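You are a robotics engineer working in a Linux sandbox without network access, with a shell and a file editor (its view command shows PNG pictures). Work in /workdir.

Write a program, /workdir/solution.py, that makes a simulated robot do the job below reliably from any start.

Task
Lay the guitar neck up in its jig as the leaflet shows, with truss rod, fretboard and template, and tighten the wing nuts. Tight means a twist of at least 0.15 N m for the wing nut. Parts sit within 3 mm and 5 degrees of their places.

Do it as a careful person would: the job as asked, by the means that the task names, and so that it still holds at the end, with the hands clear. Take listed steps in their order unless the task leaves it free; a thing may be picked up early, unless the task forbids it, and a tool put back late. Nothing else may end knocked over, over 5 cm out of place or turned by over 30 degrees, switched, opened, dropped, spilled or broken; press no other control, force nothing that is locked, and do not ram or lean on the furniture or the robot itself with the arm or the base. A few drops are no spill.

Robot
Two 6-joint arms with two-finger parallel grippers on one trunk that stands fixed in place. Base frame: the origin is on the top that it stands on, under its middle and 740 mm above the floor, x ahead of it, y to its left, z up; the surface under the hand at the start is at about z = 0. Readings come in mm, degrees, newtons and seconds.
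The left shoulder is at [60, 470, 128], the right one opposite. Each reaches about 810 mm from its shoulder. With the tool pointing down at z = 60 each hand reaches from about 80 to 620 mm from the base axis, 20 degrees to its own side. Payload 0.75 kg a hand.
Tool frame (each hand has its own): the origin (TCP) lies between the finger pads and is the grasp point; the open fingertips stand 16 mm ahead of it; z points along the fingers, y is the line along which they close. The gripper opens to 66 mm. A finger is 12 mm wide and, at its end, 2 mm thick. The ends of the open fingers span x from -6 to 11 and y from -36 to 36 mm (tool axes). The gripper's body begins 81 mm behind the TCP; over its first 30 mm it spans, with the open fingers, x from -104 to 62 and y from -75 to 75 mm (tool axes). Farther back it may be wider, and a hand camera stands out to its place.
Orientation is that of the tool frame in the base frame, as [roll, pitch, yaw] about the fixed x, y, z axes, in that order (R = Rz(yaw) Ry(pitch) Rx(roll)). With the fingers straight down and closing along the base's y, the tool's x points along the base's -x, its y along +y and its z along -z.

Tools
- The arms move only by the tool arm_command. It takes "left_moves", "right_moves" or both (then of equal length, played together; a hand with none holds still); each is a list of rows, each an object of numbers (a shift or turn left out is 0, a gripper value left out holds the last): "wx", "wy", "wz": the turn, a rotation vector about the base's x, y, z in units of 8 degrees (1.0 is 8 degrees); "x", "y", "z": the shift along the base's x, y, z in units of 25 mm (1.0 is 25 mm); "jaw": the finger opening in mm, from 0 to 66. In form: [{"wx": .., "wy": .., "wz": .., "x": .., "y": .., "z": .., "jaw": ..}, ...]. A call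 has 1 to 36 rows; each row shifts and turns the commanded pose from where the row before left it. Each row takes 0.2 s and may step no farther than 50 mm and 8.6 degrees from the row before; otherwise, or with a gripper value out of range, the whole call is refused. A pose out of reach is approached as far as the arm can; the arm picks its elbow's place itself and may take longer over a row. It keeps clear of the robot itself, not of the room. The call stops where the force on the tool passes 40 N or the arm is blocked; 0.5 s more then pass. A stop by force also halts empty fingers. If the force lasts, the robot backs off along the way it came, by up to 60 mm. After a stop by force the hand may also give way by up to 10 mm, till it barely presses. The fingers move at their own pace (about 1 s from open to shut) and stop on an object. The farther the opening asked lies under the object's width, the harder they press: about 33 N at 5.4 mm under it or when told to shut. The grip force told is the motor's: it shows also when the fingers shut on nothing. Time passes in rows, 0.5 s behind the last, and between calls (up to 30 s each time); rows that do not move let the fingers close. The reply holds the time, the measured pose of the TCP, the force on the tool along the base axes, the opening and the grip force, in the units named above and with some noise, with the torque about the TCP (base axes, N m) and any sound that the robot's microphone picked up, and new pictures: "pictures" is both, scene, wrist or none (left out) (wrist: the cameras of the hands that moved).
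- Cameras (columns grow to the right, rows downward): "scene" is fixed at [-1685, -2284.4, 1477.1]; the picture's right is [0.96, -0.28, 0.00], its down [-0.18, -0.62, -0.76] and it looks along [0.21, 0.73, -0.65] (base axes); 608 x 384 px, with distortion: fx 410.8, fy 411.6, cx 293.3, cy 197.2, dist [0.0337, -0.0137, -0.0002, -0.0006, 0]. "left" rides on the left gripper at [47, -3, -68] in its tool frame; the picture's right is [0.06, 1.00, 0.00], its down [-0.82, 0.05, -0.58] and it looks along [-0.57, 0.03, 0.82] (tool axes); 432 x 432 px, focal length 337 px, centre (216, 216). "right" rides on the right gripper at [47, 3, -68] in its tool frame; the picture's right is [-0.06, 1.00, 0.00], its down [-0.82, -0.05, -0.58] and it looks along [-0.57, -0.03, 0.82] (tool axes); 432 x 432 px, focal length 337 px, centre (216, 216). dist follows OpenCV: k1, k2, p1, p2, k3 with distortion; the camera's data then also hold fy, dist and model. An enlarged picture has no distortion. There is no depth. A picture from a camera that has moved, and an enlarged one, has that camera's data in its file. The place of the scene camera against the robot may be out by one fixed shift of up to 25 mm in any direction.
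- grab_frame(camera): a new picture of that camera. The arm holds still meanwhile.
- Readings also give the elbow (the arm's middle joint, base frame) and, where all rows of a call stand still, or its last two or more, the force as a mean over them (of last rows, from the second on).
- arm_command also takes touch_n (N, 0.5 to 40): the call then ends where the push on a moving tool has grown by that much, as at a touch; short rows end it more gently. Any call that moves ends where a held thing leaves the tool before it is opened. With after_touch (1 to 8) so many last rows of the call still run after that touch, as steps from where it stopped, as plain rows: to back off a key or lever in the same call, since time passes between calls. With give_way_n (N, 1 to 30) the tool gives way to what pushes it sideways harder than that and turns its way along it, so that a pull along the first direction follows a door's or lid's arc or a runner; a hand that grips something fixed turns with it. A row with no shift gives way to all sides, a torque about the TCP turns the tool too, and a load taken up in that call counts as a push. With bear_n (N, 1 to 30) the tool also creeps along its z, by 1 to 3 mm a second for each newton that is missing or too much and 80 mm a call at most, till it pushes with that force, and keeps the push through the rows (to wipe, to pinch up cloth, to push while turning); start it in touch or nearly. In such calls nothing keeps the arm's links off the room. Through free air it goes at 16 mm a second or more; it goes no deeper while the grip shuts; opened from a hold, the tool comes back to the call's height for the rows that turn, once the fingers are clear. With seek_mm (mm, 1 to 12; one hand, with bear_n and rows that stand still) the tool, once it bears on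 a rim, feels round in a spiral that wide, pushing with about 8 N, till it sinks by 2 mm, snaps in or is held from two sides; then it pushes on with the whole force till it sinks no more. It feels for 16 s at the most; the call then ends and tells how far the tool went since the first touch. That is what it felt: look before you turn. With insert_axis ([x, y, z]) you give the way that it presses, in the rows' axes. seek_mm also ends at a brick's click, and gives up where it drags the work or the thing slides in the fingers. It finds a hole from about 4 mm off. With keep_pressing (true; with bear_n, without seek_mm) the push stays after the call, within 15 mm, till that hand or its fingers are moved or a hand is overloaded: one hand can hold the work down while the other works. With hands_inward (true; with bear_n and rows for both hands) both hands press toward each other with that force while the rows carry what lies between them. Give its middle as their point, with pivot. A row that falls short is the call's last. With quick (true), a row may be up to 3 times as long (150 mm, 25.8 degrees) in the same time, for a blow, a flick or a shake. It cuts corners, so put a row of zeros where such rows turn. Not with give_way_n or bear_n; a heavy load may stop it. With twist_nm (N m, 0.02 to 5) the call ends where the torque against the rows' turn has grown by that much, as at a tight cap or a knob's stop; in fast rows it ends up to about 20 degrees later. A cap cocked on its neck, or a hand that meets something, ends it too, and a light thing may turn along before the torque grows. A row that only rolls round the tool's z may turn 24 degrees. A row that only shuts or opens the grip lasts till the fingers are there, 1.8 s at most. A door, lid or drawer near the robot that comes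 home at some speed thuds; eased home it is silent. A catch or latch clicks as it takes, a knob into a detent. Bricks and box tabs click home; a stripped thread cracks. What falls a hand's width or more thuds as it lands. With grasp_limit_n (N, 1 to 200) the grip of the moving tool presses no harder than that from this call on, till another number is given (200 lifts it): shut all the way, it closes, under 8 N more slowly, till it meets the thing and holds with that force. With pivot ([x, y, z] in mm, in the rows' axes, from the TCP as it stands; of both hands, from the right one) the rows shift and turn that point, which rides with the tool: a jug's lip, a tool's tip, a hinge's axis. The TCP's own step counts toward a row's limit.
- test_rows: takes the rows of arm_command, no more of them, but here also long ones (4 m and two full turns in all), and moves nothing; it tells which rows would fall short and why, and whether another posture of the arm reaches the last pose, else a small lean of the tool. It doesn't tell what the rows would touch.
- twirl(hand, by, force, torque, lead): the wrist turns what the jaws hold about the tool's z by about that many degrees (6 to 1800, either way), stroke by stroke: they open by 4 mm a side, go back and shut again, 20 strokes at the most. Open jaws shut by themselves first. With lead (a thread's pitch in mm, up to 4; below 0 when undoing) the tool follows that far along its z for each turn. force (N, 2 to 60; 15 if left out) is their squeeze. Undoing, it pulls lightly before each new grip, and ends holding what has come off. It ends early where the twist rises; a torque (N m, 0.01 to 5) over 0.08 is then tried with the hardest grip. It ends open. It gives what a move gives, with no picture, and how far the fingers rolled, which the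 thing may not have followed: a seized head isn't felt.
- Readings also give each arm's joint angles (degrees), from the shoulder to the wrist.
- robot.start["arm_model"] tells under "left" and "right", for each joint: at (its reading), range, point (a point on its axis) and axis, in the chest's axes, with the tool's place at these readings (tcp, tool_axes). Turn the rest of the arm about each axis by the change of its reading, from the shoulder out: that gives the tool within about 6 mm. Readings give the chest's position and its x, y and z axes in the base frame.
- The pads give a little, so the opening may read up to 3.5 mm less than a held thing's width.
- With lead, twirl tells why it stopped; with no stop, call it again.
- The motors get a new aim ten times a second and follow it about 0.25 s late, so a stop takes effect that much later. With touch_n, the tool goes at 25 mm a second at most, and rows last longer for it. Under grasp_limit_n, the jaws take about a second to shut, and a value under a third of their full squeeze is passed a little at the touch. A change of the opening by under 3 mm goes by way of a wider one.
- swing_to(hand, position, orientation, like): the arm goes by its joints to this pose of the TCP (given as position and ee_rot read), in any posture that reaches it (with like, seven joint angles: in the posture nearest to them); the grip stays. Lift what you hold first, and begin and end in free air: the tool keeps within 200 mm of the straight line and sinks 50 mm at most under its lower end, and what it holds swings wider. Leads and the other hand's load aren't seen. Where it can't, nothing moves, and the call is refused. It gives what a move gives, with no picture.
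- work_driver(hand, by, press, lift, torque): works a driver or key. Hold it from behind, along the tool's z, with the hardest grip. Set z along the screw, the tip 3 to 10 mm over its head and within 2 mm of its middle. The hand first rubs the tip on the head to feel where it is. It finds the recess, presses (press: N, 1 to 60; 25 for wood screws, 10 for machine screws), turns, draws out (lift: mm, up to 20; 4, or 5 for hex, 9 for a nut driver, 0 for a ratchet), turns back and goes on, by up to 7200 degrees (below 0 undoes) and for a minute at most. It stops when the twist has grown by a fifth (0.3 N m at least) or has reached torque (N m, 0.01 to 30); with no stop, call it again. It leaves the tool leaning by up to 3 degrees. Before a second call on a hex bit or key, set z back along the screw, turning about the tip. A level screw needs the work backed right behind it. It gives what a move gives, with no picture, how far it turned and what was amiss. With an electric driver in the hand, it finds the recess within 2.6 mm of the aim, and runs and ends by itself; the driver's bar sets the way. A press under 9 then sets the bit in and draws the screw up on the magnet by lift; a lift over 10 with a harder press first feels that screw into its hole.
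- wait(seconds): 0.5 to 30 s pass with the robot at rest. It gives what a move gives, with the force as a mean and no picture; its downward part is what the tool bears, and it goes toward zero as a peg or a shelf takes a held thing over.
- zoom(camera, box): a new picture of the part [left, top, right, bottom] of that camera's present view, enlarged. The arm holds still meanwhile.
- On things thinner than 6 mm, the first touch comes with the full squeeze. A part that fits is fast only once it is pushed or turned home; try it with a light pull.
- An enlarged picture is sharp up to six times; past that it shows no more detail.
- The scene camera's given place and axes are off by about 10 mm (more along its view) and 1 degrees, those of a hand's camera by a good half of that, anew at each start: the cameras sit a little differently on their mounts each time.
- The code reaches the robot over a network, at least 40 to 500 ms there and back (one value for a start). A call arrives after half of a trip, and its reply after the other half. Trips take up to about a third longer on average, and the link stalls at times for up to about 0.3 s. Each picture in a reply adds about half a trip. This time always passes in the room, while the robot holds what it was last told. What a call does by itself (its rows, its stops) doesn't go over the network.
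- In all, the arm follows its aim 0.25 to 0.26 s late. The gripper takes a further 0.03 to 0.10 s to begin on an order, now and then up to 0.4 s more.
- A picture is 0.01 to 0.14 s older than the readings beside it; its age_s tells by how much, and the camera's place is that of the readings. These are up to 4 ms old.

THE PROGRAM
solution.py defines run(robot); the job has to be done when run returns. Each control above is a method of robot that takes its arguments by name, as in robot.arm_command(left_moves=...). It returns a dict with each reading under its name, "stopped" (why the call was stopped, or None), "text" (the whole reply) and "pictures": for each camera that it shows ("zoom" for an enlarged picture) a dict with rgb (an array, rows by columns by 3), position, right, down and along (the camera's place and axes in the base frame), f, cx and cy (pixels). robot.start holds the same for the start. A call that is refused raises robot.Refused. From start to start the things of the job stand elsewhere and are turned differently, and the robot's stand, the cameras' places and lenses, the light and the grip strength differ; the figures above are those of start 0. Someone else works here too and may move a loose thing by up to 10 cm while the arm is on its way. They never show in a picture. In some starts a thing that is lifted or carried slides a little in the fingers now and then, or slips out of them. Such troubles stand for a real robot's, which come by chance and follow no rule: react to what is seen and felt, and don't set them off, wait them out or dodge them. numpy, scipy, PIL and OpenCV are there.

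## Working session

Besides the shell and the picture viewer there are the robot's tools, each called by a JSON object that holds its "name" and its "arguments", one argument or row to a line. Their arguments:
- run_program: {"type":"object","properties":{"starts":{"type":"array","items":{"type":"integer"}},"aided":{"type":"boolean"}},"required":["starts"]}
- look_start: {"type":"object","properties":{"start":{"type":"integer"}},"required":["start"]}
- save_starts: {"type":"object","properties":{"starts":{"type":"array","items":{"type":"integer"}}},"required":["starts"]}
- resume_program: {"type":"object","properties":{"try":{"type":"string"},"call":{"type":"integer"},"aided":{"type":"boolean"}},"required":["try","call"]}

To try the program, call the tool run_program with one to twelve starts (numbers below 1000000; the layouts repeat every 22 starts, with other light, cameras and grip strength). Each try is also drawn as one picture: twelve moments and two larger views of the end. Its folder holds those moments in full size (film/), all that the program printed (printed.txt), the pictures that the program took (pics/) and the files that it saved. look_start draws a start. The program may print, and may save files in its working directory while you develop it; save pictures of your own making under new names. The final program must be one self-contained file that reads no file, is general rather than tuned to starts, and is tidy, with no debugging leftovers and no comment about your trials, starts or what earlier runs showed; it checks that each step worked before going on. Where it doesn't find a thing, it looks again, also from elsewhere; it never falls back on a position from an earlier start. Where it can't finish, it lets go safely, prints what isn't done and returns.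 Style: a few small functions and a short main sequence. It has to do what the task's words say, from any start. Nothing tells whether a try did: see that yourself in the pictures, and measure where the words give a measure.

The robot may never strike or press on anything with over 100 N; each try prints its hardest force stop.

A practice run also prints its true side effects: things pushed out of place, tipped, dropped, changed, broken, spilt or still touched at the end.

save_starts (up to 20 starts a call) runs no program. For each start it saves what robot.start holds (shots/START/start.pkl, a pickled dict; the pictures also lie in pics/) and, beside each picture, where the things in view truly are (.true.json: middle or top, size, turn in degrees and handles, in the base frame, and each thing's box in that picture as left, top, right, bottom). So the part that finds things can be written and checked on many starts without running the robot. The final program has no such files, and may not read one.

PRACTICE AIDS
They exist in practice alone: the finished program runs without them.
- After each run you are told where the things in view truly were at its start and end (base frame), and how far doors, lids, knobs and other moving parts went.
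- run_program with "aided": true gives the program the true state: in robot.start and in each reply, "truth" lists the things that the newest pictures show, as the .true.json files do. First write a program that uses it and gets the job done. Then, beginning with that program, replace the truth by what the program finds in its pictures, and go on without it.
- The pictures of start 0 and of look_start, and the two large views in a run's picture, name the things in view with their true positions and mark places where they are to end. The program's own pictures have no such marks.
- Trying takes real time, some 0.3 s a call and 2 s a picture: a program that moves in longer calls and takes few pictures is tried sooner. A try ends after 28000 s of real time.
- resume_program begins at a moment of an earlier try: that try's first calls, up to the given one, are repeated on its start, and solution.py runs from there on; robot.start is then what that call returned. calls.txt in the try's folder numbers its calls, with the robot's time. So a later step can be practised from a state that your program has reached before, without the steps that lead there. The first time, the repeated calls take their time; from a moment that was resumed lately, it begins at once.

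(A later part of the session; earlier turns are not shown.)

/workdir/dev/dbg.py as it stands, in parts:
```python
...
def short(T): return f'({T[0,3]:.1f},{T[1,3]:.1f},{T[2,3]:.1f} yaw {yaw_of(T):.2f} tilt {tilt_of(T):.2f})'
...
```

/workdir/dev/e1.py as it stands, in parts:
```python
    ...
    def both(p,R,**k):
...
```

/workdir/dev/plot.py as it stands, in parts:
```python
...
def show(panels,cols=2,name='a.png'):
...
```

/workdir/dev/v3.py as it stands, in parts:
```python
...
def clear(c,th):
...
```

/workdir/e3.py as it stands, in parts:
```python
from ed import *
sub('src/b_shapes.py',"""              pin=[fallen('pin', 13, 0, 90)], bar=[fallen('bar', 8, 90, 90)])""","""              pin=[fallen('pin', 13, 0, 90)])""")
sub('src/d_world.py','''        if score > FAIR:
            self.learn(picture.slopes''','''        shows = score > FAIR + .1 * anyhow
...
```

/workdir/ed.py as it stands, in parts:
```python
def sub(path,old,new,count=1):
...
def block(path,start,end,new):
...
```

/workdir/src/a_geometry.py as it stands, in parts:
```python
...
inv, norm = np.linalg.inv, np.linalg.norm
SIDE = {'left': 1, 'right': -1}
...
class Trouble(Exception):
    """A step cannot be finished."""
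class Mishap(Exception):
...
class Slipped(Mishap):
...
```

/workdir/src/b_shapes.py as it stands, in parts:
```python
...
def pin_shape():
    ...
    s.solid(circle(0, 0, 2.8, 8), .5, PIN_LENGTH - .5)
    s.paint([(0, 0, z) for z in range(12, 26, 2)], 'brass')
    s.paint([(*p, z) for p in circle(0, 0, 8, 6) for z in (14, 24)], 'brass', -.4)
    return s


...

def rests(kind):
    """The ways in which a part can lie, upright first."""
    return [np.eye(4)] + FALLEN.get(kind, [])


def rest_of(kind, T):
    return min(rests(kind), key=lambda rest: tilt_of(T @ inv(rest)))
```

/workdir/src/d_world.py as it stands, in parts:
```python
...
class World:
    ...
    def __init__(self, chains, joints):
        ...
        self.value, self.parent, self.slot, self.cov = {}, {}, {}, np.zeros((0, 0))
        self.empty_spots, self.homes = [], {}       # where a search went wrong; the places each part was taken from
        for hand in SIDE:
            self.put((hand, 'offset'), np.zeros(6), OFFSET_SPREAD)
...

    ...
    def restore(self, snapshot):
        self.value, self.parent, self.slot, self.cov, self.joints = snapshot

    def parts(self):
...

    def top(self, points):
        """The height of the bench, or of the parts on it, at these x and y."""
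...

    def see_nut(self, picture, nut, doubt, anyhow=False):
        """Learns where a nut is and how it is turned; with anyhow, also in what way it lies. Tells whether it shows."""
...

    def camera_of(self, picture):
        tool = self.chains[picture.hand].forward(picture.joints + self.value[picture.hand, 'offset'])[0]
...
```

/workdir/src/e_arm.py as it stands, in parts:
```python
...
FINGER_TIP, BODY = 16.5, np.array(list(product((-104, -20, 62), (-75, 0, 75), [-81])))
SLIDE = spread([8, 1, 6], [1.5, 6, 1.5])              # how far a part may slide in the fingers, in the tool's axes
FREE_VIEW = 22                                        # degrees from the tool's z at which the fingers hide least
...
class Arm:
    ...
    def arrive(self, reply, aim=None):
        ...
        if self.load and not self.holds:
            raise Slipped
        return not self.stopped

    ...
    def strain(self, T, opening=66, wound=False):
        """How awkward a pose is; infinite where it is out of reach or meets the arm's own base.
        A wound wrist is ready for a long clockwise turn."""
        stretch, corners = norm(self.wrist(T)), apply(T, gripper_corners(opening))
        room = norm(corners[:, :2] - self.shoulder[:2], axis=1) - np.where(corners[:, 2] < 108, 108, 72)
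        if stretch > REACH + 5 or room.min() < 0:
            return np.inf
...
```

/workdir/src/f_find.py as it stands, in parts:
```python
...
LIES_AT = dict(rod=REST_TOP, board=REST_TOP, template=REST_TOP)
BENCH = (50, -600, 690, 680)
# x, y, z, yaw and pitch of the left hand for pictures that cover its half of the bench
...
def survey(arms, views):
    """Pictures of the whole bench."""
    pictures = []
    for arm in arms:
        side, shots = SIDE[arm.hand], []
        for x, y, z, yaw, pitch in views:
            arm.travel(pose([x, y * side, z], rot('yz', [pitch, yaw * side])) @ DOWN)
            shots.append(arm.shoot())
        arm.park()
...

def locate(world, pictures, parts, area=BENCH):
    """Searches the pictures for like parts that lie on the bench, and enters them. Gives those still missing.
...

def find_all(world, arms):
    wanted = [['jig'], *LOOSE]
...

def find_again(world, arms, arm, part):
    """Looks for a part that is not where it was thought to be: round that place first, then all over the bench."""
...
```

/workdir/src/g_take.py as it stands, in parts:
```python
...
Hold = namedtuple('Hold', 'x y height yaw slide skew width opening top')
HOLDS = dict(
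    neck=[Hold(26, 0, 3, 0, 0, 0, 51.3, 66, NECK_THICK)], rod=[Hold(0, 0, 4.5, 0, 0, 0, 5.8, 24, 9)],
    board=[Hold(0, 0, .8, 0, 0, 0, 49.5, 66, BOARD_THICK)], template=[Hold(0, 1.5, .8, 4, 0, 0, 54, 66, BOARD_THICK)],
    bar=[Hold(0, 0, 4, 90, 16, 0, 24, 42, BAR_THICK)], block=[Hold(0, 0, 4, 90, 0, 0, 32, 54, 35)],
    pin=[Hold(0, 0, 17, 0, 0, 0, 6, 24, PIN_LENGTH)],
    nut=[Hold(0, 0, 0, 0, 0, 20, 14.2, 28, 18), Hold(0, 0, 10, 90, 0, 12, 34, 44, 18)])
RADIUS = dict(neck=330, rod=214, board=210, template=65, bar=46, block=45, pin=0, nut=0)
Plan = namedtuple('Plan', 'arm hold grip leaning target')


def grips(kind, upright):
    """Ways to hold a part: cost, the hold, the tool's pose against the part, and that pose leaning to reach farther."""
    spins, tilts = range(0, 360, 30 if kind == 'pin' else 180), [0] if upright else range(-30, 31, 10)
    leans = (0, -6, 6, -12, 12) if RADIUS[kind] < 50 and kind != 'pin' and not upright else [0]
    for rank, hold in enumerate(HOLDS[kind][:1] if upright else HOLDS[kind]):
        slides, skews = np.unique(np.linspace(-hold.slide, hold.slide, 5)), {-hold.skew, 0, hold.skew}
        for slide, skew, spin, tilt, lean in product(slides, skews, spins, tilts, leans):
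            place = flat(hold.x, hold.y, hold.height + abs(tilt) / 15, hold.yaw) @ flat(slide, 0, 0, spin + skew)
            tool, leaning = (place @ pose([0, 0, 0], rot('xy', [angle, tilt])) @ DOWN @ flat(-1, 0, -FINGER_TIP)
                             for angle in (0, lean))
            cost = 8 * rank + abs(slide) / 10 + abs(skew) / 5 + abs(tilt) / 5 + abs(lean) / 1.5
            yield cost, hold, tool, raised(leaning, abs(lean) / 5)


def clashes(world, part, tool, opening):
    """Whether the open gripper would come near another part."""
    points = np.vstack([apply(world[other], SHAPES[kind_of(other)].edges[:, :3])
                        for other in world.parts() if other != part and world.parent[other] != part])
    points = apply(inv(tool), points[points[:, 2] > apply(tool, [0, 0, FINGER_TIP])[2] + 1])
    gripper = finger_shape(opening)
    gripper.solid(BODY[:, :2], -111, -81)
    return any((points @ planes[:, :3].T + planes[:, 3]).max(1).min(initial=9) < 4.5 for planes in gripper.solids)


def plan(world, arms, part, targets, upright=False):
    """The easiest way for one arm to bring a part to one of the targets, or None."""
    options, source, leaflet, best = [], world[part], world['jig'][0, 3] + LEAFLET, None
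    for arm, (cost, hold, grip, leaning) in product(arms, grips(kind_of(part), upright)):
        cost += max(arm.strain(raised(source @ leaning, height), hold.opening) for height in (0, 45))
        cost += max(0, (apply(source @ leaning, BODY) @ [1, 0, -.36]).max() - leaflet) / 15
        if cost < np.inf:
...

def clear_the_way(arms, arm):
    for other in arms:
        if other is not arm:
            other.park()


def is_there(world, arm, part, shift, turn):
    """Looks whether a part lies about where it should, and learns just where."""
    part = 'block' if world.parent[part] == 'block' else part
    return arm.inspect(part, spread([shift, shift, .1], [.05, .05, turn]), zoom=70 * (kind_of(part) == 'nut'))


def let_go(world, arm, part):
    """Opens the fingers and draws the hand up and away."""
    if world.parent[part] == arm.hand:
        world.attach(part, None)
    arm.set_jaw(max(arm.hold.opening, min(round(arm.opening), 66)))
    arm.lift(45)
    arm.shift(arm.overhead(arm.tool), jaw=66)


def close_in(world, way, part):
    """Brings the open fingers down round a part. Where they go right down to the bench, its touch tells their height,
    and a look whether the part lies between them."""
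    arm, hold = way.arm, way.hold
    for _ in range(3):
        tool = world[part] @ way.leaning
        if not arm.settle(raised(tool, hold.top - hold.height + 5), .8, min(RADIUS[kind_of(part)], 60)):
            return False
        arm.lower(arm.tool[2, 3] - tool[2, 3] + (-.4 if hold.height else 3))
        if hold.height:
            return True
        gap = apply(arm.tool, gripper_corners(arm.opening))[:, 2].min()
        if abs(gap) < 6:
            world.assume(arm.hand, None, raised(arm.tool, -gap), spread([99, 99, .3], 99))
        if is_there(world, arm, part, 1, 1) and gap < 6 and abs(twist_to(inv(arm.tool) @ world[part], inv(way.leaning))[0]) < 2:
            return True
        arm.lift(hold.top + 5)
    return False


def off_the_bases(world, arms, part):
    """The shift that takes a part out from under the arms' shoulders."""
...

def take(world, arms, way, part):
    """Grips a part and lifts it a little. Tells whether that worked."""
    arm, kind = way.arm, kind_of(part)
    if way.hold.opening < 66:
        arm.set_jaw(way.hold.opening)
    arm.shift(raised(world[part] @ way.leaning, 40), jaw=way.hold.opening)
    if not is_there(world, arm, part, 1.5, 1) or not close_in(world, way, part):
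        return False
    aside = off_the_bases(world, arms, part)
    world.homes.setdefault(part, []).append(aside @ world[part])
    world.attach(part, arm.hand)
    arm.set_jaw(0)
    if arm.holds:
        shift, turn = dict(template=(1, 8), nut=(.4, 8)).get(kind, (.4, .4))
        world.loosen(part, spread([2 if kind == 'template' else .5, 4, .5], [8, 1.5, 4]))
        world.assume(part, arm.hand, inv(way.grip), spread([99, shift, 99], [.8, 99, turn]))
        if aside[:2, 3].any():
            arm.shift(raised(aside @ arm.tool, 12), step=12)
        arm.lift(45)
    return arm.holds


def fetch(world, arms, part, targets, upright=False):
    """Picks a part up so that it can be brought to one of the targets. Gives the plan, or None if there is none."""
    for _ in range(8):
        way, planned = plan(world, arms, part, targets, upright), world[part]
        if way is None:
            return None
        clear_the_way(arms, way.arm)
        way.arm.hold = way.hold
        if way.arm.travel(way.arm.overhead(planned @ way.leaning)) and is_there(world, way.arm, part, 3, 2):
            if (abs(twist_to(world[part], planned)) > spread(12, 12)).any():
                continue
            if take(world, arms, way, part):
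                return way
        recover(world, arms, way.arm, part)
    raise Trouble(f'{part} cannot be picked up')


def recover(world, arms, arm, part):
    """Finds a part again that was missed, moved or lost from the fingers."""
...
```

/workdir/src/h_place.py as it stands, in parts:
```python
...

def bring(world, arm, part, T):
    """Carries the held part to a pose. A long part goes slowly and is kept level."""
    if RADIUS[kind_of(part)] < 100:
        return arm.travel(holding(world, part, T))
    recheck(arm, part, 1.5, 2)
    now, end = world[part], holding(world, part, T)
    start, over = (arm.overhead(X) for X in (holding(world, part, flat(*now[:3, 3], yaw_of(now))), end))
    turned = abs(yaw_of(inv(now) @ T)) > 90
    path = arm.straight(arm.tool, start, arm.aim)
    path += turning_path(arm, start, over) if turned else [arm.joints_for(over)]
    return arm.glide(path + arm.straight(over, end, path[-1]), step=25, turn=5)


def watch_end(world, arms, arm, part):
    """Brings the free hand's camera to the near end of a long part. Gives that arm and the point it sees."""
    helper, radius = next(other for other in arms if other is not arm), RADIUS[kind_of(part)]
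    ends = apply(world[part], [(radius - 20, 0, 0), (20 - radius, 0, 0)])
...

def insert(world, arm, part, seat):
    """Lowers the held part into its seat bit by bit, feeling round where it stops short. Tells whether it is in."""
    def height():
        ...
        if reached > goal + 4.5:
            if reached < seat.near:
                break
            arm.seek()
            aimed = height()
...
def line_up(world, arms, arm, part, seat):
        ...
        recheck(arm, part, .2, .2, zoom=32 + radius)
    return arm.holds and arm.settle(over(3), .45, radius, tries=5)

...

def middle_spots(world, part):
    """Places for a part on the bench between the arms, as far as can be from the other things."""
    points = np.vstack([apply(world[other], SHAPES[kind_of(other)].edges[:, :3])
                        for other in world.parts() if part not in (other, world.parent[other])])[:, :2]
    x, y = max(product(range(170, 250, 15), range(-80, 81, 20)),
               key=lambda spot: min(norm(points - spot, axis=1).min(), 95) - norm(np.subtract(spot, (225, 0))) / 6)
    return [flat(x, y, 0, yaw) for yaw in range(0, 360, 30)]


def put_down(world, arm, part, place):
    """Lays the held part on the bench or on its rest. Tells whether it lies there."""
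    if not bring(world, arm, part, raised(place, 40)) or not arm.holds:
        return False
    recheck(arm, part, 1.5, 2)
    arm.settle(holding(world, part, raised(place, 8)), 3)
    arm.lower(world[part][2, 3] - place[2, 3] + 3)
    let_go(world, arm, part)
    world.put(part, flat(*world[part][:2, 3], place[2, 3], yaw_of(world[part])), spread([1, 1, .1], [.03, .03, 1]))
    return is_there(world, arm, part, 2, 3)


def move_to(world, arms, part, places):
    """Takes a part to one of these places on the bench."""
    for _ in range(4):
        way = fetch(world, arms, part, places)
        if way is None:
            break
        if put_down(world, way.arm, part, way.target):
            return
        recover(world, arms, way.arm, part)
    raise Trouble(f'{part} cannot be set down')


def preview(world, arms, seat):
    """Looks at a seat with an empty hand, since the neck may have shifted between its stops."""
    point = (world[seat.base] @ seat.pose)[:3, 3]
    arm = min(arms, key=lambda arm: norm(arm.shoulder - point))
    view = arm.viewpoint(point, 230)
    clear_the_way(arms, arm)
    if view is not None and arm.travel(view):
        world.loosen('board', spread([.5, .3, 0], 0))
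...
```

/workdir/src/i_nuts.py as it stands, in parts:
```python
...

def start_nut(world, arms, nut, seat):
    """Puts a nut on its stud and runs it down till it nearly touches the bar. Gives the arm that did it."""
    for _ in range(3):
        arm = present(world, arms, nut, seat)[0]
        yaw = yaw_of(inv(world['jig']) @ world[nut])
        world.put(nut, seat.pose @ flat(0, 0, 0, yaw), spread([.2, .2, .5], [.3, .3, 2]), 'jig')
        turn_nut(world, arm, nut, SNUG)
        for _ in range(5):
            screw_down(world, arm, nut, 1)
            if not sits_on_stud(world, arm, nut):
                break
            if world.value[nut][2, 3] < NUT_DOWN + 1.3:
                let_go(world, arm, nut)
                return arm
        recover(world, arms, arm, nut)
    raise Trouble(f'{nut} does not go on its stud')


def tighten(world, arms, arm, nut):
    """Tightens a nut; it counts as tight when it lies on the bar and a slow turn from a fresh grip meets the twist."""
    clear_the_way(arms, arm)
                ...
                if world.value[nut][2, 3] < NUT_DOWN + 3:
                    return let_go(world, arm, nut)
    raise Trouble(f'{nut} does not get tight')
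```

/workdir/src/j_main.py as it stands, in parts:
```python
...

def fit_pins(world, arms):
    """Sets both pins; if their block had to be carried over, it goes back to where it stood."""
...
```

View /workdir/pics/a.png

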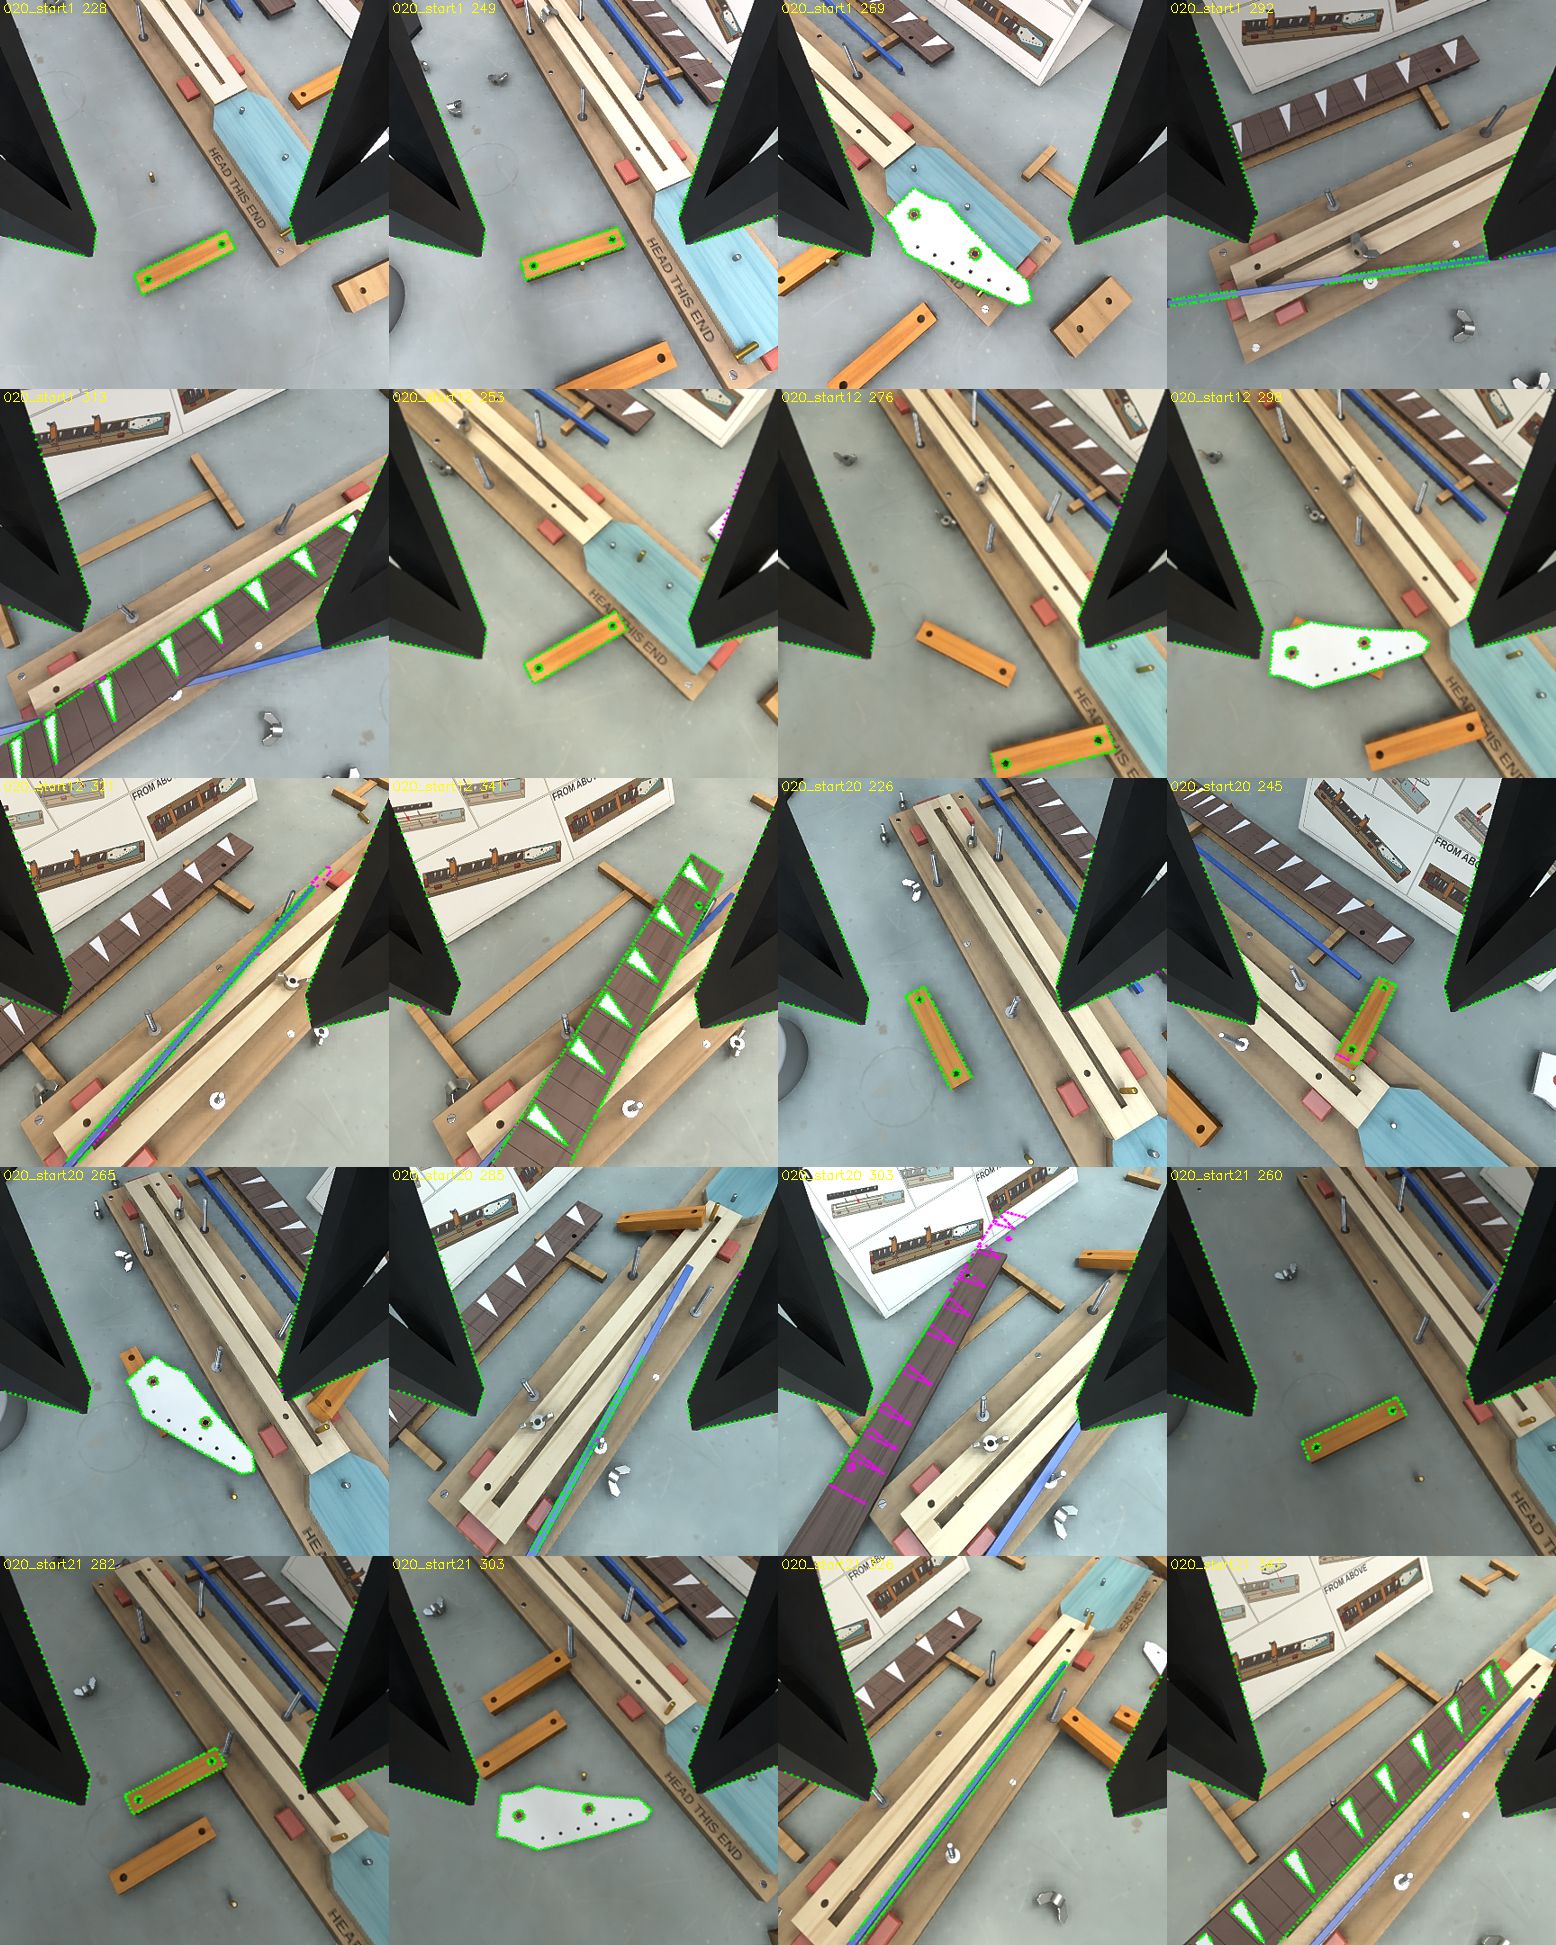

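```bash
cd /workdir; cat > e4.py <<'E'
from ed import *
sub('src/b_shapes.py',"for z in range(12, 26, 2)], 'brass')","for z in range(2, 26, 2)], 'brass')")
sub('src/b_shapes.py',"for z in (14, 24)], 'brass', -.4)","for z in (4, 14, 24)], 'brass', -.4)")
sub('src/b_shapes.py','''def rests(kind):
    """The ways in which a part can lie, upright first."""
    return [np.eye(4)] + FALLEN.get(kind, [])


def rest_of(kind, T):
    return min(rests(kind), key=lambda rest: tilt_of(T @ inv(rest)))
''','''def rests(part):
    """The ways in which a part can lie, upright first."""
    return [np.eye(4)] + FALLEN.get(kind_of(part), [])


def rest_of(part, T):
    return min(rests(part), key=lambda rest: tilt_of(T @ inv(rest)))
''')
block('src/d_world.py','    def see_nut','    def camera_of','''    def see_nut(self, picture, nut, doubt, least=FAIR):
        """Learns where a nut is, how it is turned and, if it is loose, in what way it lies. Tells whether it shows."""
        def turns(way):
            yaws = range(-24, 25, 3) if held else range(-180, 180, 4) if tilt_of(way) else range(-88, 90, 4)
            return [inv(rest) @ flat(0, 0, 0, yaw) @ way for yaw in yaws]

        self.see(picture)
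        before, held, solids = self.snapshot(), self.parent[nut] in SIDE, self.solids(picture, nut)
        rest = np.eye(4) if self.parent[nut] else rest_of(nut, self[nut])
        self.loosen(nut, doubt)
        T, slopes = self.relative(nut, (picture.hand, 'camera'))
        prior = slopes @ self.cov @ slopes.T + np.diag(spread(0 if held else 3, 0) ** 2)
        score, shift, turn = sweep(picture, SHAPES['nut'], T, prior, turns(rest), solids)
        if score < least + .15 and not self.parent[nut]:
            other = sweep(picture, SHAPES['nut'], T, prior, sum(map(turns, rests(nut)), []), solids)
            if other[0] > max(score + .05, FAIR + .1):
                score, shift, turn = other
        if score > least:
            self.learn(picture.slopes(apply(T, [(0, 0, 10)]), T[:3, 3])[0] @ slopes, np.eye(2), shift)
            self.value[nut] = self.value[nut] @ turn
        else:
            self.restore(before)
        return score > least

''')
sub('src/d_world.py',"""        self.empty_spots, self.homes = [], {}       # where a search went wrong; the places each part was taken from
""","""        self.homes, self.misses = {}, []       # the places each part was taken from; the tool's poses at failed grips
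""")
sub('src/d_world.py','''        self.value, self.parent, self.slot, self.cov, self.joints = snapshot
''','''        self.value, self.parent, self.slot, self.cov, self.joints = copy.deepcopy(snapshot)
''')
sub('src/d_world.py','''    def see_nut(self''','''    def see_again(self, pictures, part):
        """Learns from a part in earlier pictures. Gives the shares of its edges found where it should show."""
        joints = dict(self.joints)
        shares = [self.see(picture, [part])[part] for picture in pictures]
        for hand in SIDE:
            self.follow(hand, joints[hand])
        return [share for share in shares if share is not None] or [0]

    def see_nut(self''')
sub('src/d_world.py','''    def top(self, points):''','''    def edges(self, but):
        """The edge points of all parts but one and what it carries."""
        return np.vstack([apply(self[part], SHAPES[kind_of(part)].edges[:, :3])
                          for part in self.parts() if but not in (part, self.parent[part])])

    def top(self, points):''')

# arm
sub('src/e_arm.py','''        """How awkward a pose is; infinite where it is out of reach or meets the arm's own base.
        A wound wrist is ready for a long clockwise turn."""
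        stretch, corners = norm(self.wrist(T)), apply(T, gripper_corners(opening))
        room = norm(corners[:, :2] - self.shoulder[:2], axis=1) - np.where(corners[:, 2] < 108, 108, 72)
''','''        """How awkward a pose is; infinite where it is out of reach or meets the arm's base, the mast or the bench.
        A wound wrist is ready for a long clockwise turn."""
        stretch, corners = norm(self.wrist(T)), apply(T, gripper_corners(opening))
        mast = apply(inv(T), MAST)
        room = np.r_[norm(corners[:, :2] - self.shoulder[:2], axis=1) - np.where(corners[:, 2] < 108, 108, 72),
                     norm(corners[:, :2], axis=1).min() - 60, corners[-len(BODY):, 2].min() - 6,
                     norm(mast - np.clip(mast, BODY.min(0) - [0, 0, 30], BODY.max(0)), axis=1).min() - 32]
''')
sub('src/e_arm.py','''SLIDE = spread''','''MAST = np.linspace([0, 0, 0], [0, 0, 400], 21)
SLIDE = spread''')
sub('src/e_arm.py','''            raise Slipped
''','''            raise Slipped('slips from the fingers')
''')

block('src/f_find.py','def locate','def find_all','''def is_taken(world, others, T):
    return any(covers(world, other, T[:3, 3], 6) for other in others) or norm(abs(T[:2, 3]) - [60, 470]) < 105


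def locate(world, pictures, parts):
    """Searches the pictures for like parts that lie on the bench, and enters them. Gives those still missing.
    Their edges must bear a find out, except for nuts, which are too small for that from afar."""
    kind, missing = kind_of(parts[0]), list(parts)
    views = [(picture, world.camera_of(picture)) for picture in pictures]
    for score, T in search(views, SHAPES[kind], np.eye(4), LIES_AT.get(kind, 0), BENCH):
        if missing and score > LEAST_SCORE[kind] and not is_taken(world, world.parts(), T):
            before, (shift, turn) = world.snapshot(), dict(jig=(20, 3), nut=(6, 15)).get(kind, (6, 4))
            world.put(missing[0], T, spread([shift, shift, .1], [.03, .03, turn]))
            if kind == 'nut' or max(world.see_again(pictures, missing[0])) > .45:
                missing.pop(0)
            else:
                world.restore(before)
    return missing


''')
block('src/f_find.py','def find_again',None,'''def clear_the_way(arms, arm):
    for other in arms:
        if other is not arm:
            other.park()


def go_look(arms, point, distance, slant=4):
    """Brings the nearer hand's camera to a point. Gives that arm, or None."""
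    arm = min(arms, key=lambda arm: norm(arm.shoulder - point))
    view = arm.viewpoint(point, distance, slant)
    clear_the_way(arms, arm)
    return arm if view is not None and arm.travel(view) else None


def look_round(world, arms, points):
    """Pictures of three points, each at another slant."""
    pictures = []
    for point, slant in zip(points, (4, 28, 16)):
        if arm := go_look(arms, point * [1, 1, 0], 360, slant):
            pictures.append(arm.look())
            world.see(pictures[-1])
    return pictures


def guesses(world, pictures, part, spot, area):
    """The likeliest poses of a part that may have fallen anywhere; those near the spot come first."""
    kind, views = kind_of(part), [(picture, world.camera_of(picture)) for picture in pictures]
    ways, floors = rests(part)[:1 + (kind == 'pin')], STACK if RADIUS[kind] else [world.top]
    found = [find for way, floor in product(ways, floors) for find in search(views, SHAPES[kind], way, floor, area)]
    if kind == 'rod':
        found += [(score, T @ flat(24, 0, 0, 180)) for score, T in found]
    found.sort(key=lambda find: min(norm(find[1][:2, 3] - spot), 250) / 500 - find[0] - min(find[1][2, 3], 10) / 60)
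    like = [other for other in world.parts() if kind_of(other) == kind]
    return [T for score, T in found if score > .3 and not is_taken(world, like, T)][:20 if kind == 'rod' else 10]


def fit_best(world, pictures, part, poses):
    """Enters a large part where its edges fit best, from these poses to begin with. Tells whether they fit."""
    before, fits = world.snapshot(), []
    for T in poses:
        world.put(part, T, np.zeros(6))
        world.loosen(part, spread(7, ASKEW[kind_of(part)]), T[:3, :3])
        shares = world.see_again(pictures, part)
        if max(shares) > .45:
            fits.append((np.mean(shares), world.snapshot()))
        world.restore(before)
    if fits:
        world.restore(max(fits, key=lambda fit: fit[0])[1])
    return bool(fits)


def visit(world, arms, part, poses):
    """Goes to see a small part at each of these poses, till it shows. Tells whether it did."""
    for T in poses:
        world.put(part, T, spread([4, 4, .5], [.03, .03, 8]))
        if arm := go_look(arms, T[:3, 3], 200, 22):
            picture = arm.look(apply(T, [0, 0, 10]), 60)
            if world.see_nut(picture, part, spread(0, 0), .4) if part in NUTS else (world.see(picture)[part] or 0) > .5:
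                return True
    world.forget(part)
    return False


def find_again(world, arms, part):
    """Looks for a part that is not where it was thought to be: round that place first, then all over the bench."""
    last, radius = world[part], RADIUS[kind_of(part)]
    spot, homes = last[:2, 3], world.homes.get(part, [])
    if part in PINS and visit(world, arms, part, [home for home in homes if norm(home[:2, 3] - spot) < 10][-1:]):
        return
    world.forget(part)
    for views in (None, SECOND_SURVEY, SURVEY):
        ends = apply(last, [(radius * share, 0, 0) for share in (0, -.7, .7)])
        pictures = survey(arms, views) if views else look_round(world, arms, ends)
        poses = guesses(world, pictures, part, spot, BENCH if views else np.r_[spot - 170, spot + 170])
        if fit_best(world, pictures, part, poses) if radius else visit(world, arms, part, poses):
            return
    raise Trouble(f'{part} is lost')
''')
sub('src/f_find.py','''BENCH = (50''','''RADIUS = dict(neck=330, rod=214, board=210, template=65, bar=46, block=45, pin=0, nut=0)
# A large part that has fallen may lie at these heights, and askew by about these angles.
STACK = (0, 14, 28, 42, 56)
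ASKEW = dict(neck=(8, 2, 4), rod=(.5, 5, 4), board=(14, 3, 4), template=(5, 5, 4), bar=(12, 3, 4), block=(.1, .1, 4))
BENCH = (50''')
sub('src/f_find.py','''    pictures = []
    for arm in arms:
        side, shots = SIDE[arm.hand], []
''','''    pictures = []
    for arm in arms:
        side, shots = SIDE[arm.hand], []
        if arm.bench is not None:
            clear_the_way(arms, arm)
''')

block('src/g_take.py','HOLDS = dict(','def off_the_bases','''HOLDS = dict(
    neck=[Hold(26, 0, 3, 0, 0, 0, 51.3, 66, NECK_THICK)], rod=[Hold(0, 0, 4.5, 0, 0, 0, 5.8, 24, 9)],
    board=[Hold(0, 0, .8, 0, 0, 0, 49.5, 66, BOARD_THICK)], template=[Hold(0, 1.5, .8, 4, 0, 0, 54, 66, BOARD_THICK)],
    bar=[Hold(0, 0, 4, 90, 16, 0, 24, 42, BAR_THICK)], pin=[Hold(0, 0, 17, 0, 0, 0, 6, 24, PIN_LENGTH)],
    nut=[Hold(0, 0, 0, 0, 0, 20, 14.2, 28, 18), Hold(0, 0, 10, 90, 0, 12, 34, 44, 18),
         Hold(13, 0, 10, 0, 0, 0, 3.5, 12, 18), Hold(-13, 0, 10, 0, 0, 0, 3.5, 12, 18)])
FALLEN_HOLDS = dict(nut=Hold(0, -2.5, 0, 90, 0, 0, 33, 46, 16), pin=Hold(0, -2.5, 0, 90, 0, 0, 6, 24, 6))
Plan = namedtuple('Plan', 'arm hold grip leaning target')


def has_fallen(world, part):
    return tilt_of(rest_of(part, world[part])) > 0


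def grips(world, part, upright):
    """Ways to hold a part: cost, the hold, the tool's pose against the part, and that pose leaning to reach farther."""
    kind, rest = kind_of(part), rest_of(part, world[part])
    holds, spins, tilts, leans = HOLDS[kind], (0, 180), range(-30, 31, 10), [0]
    if has_fallen(world, part):
        holds, tilts = [] if upright else [FALLEN_HOLDS[kind]], range(-45, 46, 5)
    elif upright:
        holds, tilts = holds[:1], [0]
    elif kind == 'pin':
        spins = range(0, 360, 30)
    elif RADIUS[kind] < 50:
        leans = (0, -6, 6, -12, 12)
    for rank, hold in enumerate(holds):
        slides, skews = np.unique(np.linspace(-hold.slide, hold.slide, 5)), {-hold.skew, 0, hold.skew}
        for slide, skew, spin, tilt, lean in product(slides, skews, spins, tilts, leans):
            place = flat(hold.x, hold.y, hold.height + abs(tilt) / 15, hold.yaw) @ flat(slide, 0, 0, spin + skew)
            tool, leaning = (place @ pose([0, 0, 0], rot('xy', [angle, tilt])) @ DOWN @ flat(-1, 0, -FINGER_TIP)
                             for angle in (0, lean))
            cost = 8 * min(rank, 2) + abs(slide) / 10 + abs(skew) / 5 + abs(tilt) / 5 + abs(lean) / 1.5
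            yield cost, hold, inv(rest) @ tool, inv(rest) @ raised(leaning, abs(lean) / 5)


def crowding(way, tool, others):
    """How near the open gripper comes to the edges of other parts; infinite if it cannot get there."""
    points = apply(inv(tool), others[others[:, 2] > apply(tool, [0, 0, FINGER_TIP])[2] + 1])
    gripper = finger_shape(way.hold.opening)
    gripper.solid(BODY[:, :2], -111, -81)
    gap = min((points @ planes[:, :3].T + planes[:, 3]).max(1).min(initial=5) for planes in gripper.solids)
    return 3 * (5 - gap) if gap > 1.5 and way.arm.reaches(tool, way.hold.opening) else np.inf


def picks(world, arms, part, upright):
    """The ways to pick a part up, with their costs, cheapest first. Ways that have failed cost more."""
    ways, source, leaflet = [], world[part], world['jig'][0, 3] + LEAFLET
    for arm, (cost, hold, grip, leaning) in product(arms, grips(world, part, upright)):
        tool = source @ leaning
        cost += max(arm.strain(raised(tool, height), hold.opening) for height in (0, 45))
        cost += max(0, (apply(tool, BODY) @ [1, 0, -.36]).max() - leaflet) / 15
        cost += 5 * sum((abs(twist_to(tool, miss)) < spread(10, 8)).all() for miss in world.misses)
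        ways.append((cost, Plan(arm, hold, grip, leaning, None)))
    return sorted(ways, key=lambda option: option[0])


def plan(world, arms, part, targets, upright=False):
    """The easiest way for one arm to bring a part to one of the targets, or None."""
    best, least, others = None, np.inf, world.edges(part)
    for cost, way in picks(world, arms, part, upright):
        if cost >= least:
            break
        cost += crowding(way, world[part] @ way.leaning, others)
        for target in targets if cost < least else []:
            tool = target @ way.grip
            total = cost + way.arm.strain(raised(tool, 12 if upright else 30), wound=upright) + tilt_of(target) / 2
            if total < least and (total := total + crowding(way, tool, others)) < least:
                best, least = way._replace(target=target), total
    return best


def container(world, part):
    return 'block' if world.parent[part] == 'block' else part


def is_there(world, arm, part, shift, turn):
    """Looks whether a part lies about where it should, and learns just where."""
    part = container(world, part)
    return arm.inspect(part, spread([shift, shift, .1], [.05, .05, turn]), zoom=70 * (RADIUS[kind_of(part)] == 0))


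def let_go(world, arm):
    """Opens the fingers and draws the hand up and away."""
    if arm.load:
        world.attach(arm.load, None)
    arm.set_jaw(max(arm.hold.opening, min(round(arm.opening), 66)))
    arm.lift(45)
    arm.shift(arm.overhead(arm.tool), jaw=66)


def close_in(world, way, part):
    """Brings the open fingers down round a part. Where they go right down to the bench, its touch tells their height,
    and a look whether the part lies between them."""
    arm, hold = way.arm, way.hold
    for _ in range(3):
        tool, floor = world[part] @ way.leaning, (world[part] @ inv(rest_of(part, world[part])))[2, 3]
        if not arm.settle(raised(tool, hold.top - hold.height + 5), .8, min(RADIUS[kind_of(part)], 60)):
            return False
        arm.lower(arm.tool[2, 3] - tool[2, 3] + (-.4 if hold.height else 3))
        if hold.height:
            return True
        gap = apply(arm.tool, gripper_corners(arm.opening))[:, 2].min() - floor
        if abs(gap) < 6 and floor < 3:
            world.assume(arm.hand, None, raised(arm.tool, -gap - floor), spread([99, 99, .3], 99))
        if arm.give > 2.5:
            arm.lower(1.5 - arm.give)
        if is_there(world, arm, part, 1, 1) and gap < 6 and abs((inv(arm.tool) @ world[part] @ way.leaning)[0, 3]) < 2:
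            return True
        arm.lift(hold.top + 5)
    return False


''')
block('src/g_take.py','def take(',None,'''def take(world, arms, way, part):
    """Grips a part and lifts it a little."""
    arm, kind = way.arm, kind_of(part)
    if way.hold.opening < 66:
        arm.set_jaw(way.hold.opening)
    arm.shift(raised(world[part] @ way.leaning, 40), jaw=way.hold.opening)
    expect(is_there(world, arm, part, 1.5, 1), 'is not where it was')
    world.misses.append(world[part] @ way.leaning)
    expect(close_in(world, way, part), 'is hard to get at')
    aside, home = off_the_bases(world, arms, part), world[part]
    world.attach(part, arm.hand)
    with suppress(Slipped):
        arm.set_jaw(0)
    if not arm.holds:
        world.attach(part, 'block' if part in PINS and part not in world.homes else None)
        raise Mishap('cannot be gripped')
    world.misses.pop()
    world.homes.setdefault(part, []).append(aside @ home)
    shift, turn = dict(template=(1, 8), nut=(.4, 8)).get(kind, (.4, .4))
    world.loosen(part, spread([2 if kind == 'template' else .5, 4, .5], [8, 1.5, 4]))
    world.assume(part, arm.hand, inv(way.grip), spread([99, shift, 99], [.8, 99, turn]))
    if aside[:2, 3].any():
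        arm.shift(raised(aside @ arm.tool, 12), step=12)
    arm.lift(45)


def fetch(world, arms, part, targets, upright=False):
    """Picks a part up so that it can be brought to one of the targets. Gives the plan, or None if there is none."""
    for _ in range(4):
        way, planned = plan(world, arms, part, targets, upright), world[part]
        if way is None:
            return None
        clear_the_way(arms, way.arm)
        way.arm.hold, tool = way.hold, planned @ way.leaning
        way.arm.travel(way.arm.overhead(tool @ flat(0, 0, (CLEAR - tool[2, 3]) / tool[2, 2])))
        expect(is_there(world, way.arm, part, 3, 2), 'is not where it was')
        if (abs(twist_to(world[part], planned)) < spread(12, 12)).all():
            break
    take(world, arms, way, part)
    return way
''')

block('src/h_place.py','def bring','def watch_end','''def bring(world, arm, part, T):
    """Carries the held part to a pose. A long part goes slowly and is kept level."""
    if RADIUS[kind_of(part)] < 100:
        return arm.travel(holding(world, part, T))
    recheck(arm, part, 1.5, 2)
    now = world[part]
    start, over = (arm.overhead(holding(world, part, X)) for X in (flat(*now[:3, 3], yaw_of(now)), T))
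    path = arm.straight(arm.tool, start, arm.aim)
    path += turning_path(arm, start, over) if abs(yaw_of(inv(now) @ T)) > 90 else [arm.joints_for(over)]
    if not arm.glide(path, step=25, turn=5):
        return False
    recheck(arm, part, 1.5, 2)
    return arm.shift(holding(world, part, T), step=25, turn=5)


''')
sub('src/h_place.py','''def insert(world, arm, part, seat):
    """Lowers the held part into its seat bit by bit, feeling round where it stops short. Tells whether it is in."""''','''def insert(world, arm, part, seat, feel):
    """Lowers the held part into its seat bit by bit; with feel, it feels round where it stops short.
    Tells whether it is in."""''')
sub('src/h_place.py','''            if reached < seat.near:
                break
''','''            if reached < seat.near or not feel:
                return reached < seat.near
''')
sub('src/h_place.py','return arm.holds and arm.settle(over(3)','return arm.settle(over(3)')
block('src/h_place.py','def middle_spots',None,'''def middle_spots(world, part):
    """Places for a part on the bench between the arms, as far as can be from the other things. A part that has
    fallen over may be let go nearly upright, or else be laid down again the way it lies."""
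    others, radius = world.edges(part)[:, :2], RADIUS[kind_of(part)]

    def room(spot):
        return norm(np.maximum(abs(others - spot) - [0, radius * (radius > 100)], 0), axis=1).min()

    x, y = max(product(range(170, 250, 15), range(-80, 81, 20)),
               key=lambda spot: min(room(spot), 95) - norm(np.subtract(spot, (225, 0))) / 6)
    ways = [np.eye(4)]
    if has_fallen(world, part):
        ways += [pose([0, 0, 0], rot('x', lean)) for lean in (10, 20, 30, 40) if part in NUTS] + [rest_of(part, world[part])]
    return [flat(x, y, 0, yaw) @ way for way in ways for yaw in ((90, 270) if radius > 100 else range(0, 360, 30))]


def put_down(world, arm, part, place):
    """Lays the held part on the bench or on its rest, and looks where it lies."""
    expect(bring(world, arm, part, raised(place, 40)), 'cannot be set down')
    recheck(arm, part, 1.5, 2, zoom=40 * (part in PINS))
    arm.settle(holding(world, part, raised(place, 8)), 3)
    arm.lower(world[part][2, 3] - place[2, 3] + 3)
    let_go(world, arm)
    rest = rest_of(part, place)
    level = world[part] @ inv(rest)
    world.put(part, flat(*level[:2, 3], (place @ inv(rest))[2, 3], yaw_of(level)) @ rest, spread([1, 1, .1], [.03, .03, 1]))


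def free_hand(world, arm):
    """Lays down what a hand still holds, a long part where it was taken from, and draws the hand clear."""
    if part := arm.load:
        with suppress(Slipped):
            arm.set_jaw(0)
        arm.hold = arm.hold._replace(width=max(arm.opening, 3))
        places = [home for home in world.homes[part] if RADIUS[kind_of(part)] > 100 and tilt_of(home) < 3]
        places += middle_spots(world, part)
        with suppress(Mishap):
            if arm.holds and arm.lift(45):
                put_down(world, arm, part, max(places, key=lambda place: arm.reaches(holding(world, part, place))))
    if arm.load or arm.opening < 60 or not arm.is_up:
        let_go(world, arm)


def persist(step, world, arms, part, seat):
    """Runs a step with a part till it works. After each mishap it frees the hands and finds the part again."""
    for tries_left in reversed(range(7)):
        try:
            return step(world, arms, part, seat)
        except Mishap as mishap:
            if not tries_left:
                raise Trouble(f'{part} {mishap}') from None
            for arm in arms:
                free_hand(world, arm)
            find_again(world, arms, container(world, part))


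def preview(world, arms, seat):
    """Looks at a seat with an empty hand, since the neck may have shifted between its stops."""
    if arm := go_look(arms, (world[seat.base] @ seat.pose)[:3, 3], 230):
        world.loosen('board', spread([.5, .3, 0], 0))
        arm.inspect(seat.base, spread([1, .7, .1], [.03, .02, .15]))


def pick_for(world, arms, part, seat):
    """Picks a part up for its seat, by way of the bench's middle if it has fallen over or no arm reaches both.
    Gives the plan, and the seat as the part is turned."""
    for _ in range(4):
        if seat.blind:
            preview(world, arms, seat)
        seats = [seat._replace(pose=seat.pose @ flat(0, 0, 0, spin)) for spin in seat.spins]
        targets = [world[seat.base] @ turned.pose for turned in seats]
        if not has_fallen(world, part) and (way := fetch(world, arms, part, targets, part in NUTS)):
            return way, next(turned for turned, target in zip(seats, targets) if target is way.target)
        way = fetch(world, arms, part, middle_spots(world, part))
        expect(way, 'is out of reach')
        put_down(world, way.arm, part, way.target)
        expect(is_there(world, way.arm, part, 2, 3), 'does not stay where it is put')
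    raise Mishap('is out of reach')


def lower_into(world, arms, way, part, seat):
    """Carries the held part to its seat and tries a few times to get it in. If it slips out just over the seat,
    it may have fallen in."""
    arm = way.arm
    try:
        expect(bring(world, arm, part, raised(world[seat.base] @ seat.pose, seat.depth + 25)), 'cannot be carried')
        for attempt in range(4):
            expect(RADIUS[kind_of(part)] < 100 or tilt_of(way.grip @ world.value[part]) < 7, 'tips in the fingers')
            if line_up(world, arms, arm, part, seat) and insert(world, arm, part, seat, feel=attempt % 2):
                return
            arm.lift(25)
        raise Mishap('does not go in')
    except Slipped:
        if (abs(world[part] - world[seat.base] @ seat.pose)[:3, 3] > [8, 8, seat.depth + 40]).any():
            raise


def fit_in(world, arms, part, seat):
    """Puts a part in its seat and sees that it lies there."""
    way, seat = pick_for(world, arms, part, seat)
    lower_into(world, arms, way, part, seat)
    let_go(world, way.arm)
    expect(is_seated(world, way.arm, part, seat), 'does not lie right')
''')

block('src/i_nuts.py','def start_nut','def tighten','''def start_nut(world, arms, nut, seat):
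    """Puts a nut on its stud and runs it down till it nearly touches the bar. Gives the arm that did it."""
    way, seat = pick_for(world, arms, nut, seat)
    lower_into(world, arms, way, nut, seat)
    arm, yaw = way.arm, yaw_of(inv(world['jig'] @ seat.pose) @ world[nut])
    world.put(nut, seat.pose @ flat(0, 0, 0, yaw), spread([.2, .2, .5], [.3, .3, 2]), 'jig')
    if arm.holds:
        turn_nut(world, arm, nut, SNUG)
    else:
        expect(sits_on_stud(world, arm, nut), 'slips from the fingers')
    for _ in range(5):
        screw_down(world, arm, nut, 1)
        expect(sits_on_stud(world, arm, nut), 'falls off its stud')
        if world.value[nut][2, 3] < NUT_DOWN + 1.3:
            let_go(world, arm)
            return arm
    raise Trouble(f'{nut} does not run down its stud')


''')
sub('src/i_nuts.py','return let_go(world, arm, nut)','return let_go(world, arm)')
block('src/j_main.py','def fit_pins',None,'''def fit_each(world, arms, pairs):
    for part, seat in pairs:
        persist(fit_in, world, arms, part, seat)


def fit_nuts(world, arms):
    """Runs all four nuts down before it tightens any, the highest first, so that the bars stay level."""
    started = {nut: persist(start_nut, world, arms, nut, seat) for nut, seat in in_turn(world, arms, NUTS, NUT_SEATS)}
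    for nut in sorted(started, key=lambda nut: -world.value[nut][2, 3]):
        tighten(world, arms, started[nut], nut)


STEPS = {
    'finding the parts': find_all,
    'neck': lambda world, arms: fit_each(world, arms, [('neck', NECK_SEAT)]),
    'truss rod': lambda world, arms: fit_each(world, arms, [('rod', ROD_SEAT)]),
    'pins': lambda world, arms: fit_each(world, arms, zip(PINS, PIN_SEATS)),
    'fretboard': lambda world, arms: fit_each(world, arms, [('board', BOARD_SEAT)]),
    'template': lambda world, arms: fit_each(world, arms, [('template', TEMPLATE_SEAT)]),
    'clamp bars': lambda world, arms: fit_each(world, arms, in_turn(world, arms, BARS, BAR_SEATS)),
    'wing nuts': fit_nuts}


def run(robot):
    chains = {hand: Chain(robot.start, hand) for hand in SIDE}
    world = World(chains, {hand: chains[hand].home for hand in SIDE})
    arms, left_to_do = [Arm(robot, world, hand) for hand in SIDE], list(STEPS)
    try:
        for name, step in STEPS.items():
            step(world, arms)
            left_to_do.remove(name)
    except (Trouble, robot.Refused) as trouble:
        print(f'Stopped: {trouble}. Not done: {", ".join(left_to_do)}.')
    for arm in arms:
        free_hand(world, arm)
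        arm.park()
''')
E
python3 e4.py; ./build.sh; grep -n "yaw" src/i_nuts.py
```

```text
1783 solution.py
41:    arm.settle(min((tool, tool @ flat(0, 0, 0, 180)), key=lambda T: abs(yaw_of(inv(arm.tool) @ T))), 1.5, tries=3)
66:    arm, yaw = way.arm, yaw_of(inv(world['jig'] @ seat.pose) @ world[nut])
67:    world.put(nut, seat.pose @ flat(0, 0, 0, yaw), spread([.2, .2, .5], [.3, .3, 2]), 'jig')
```

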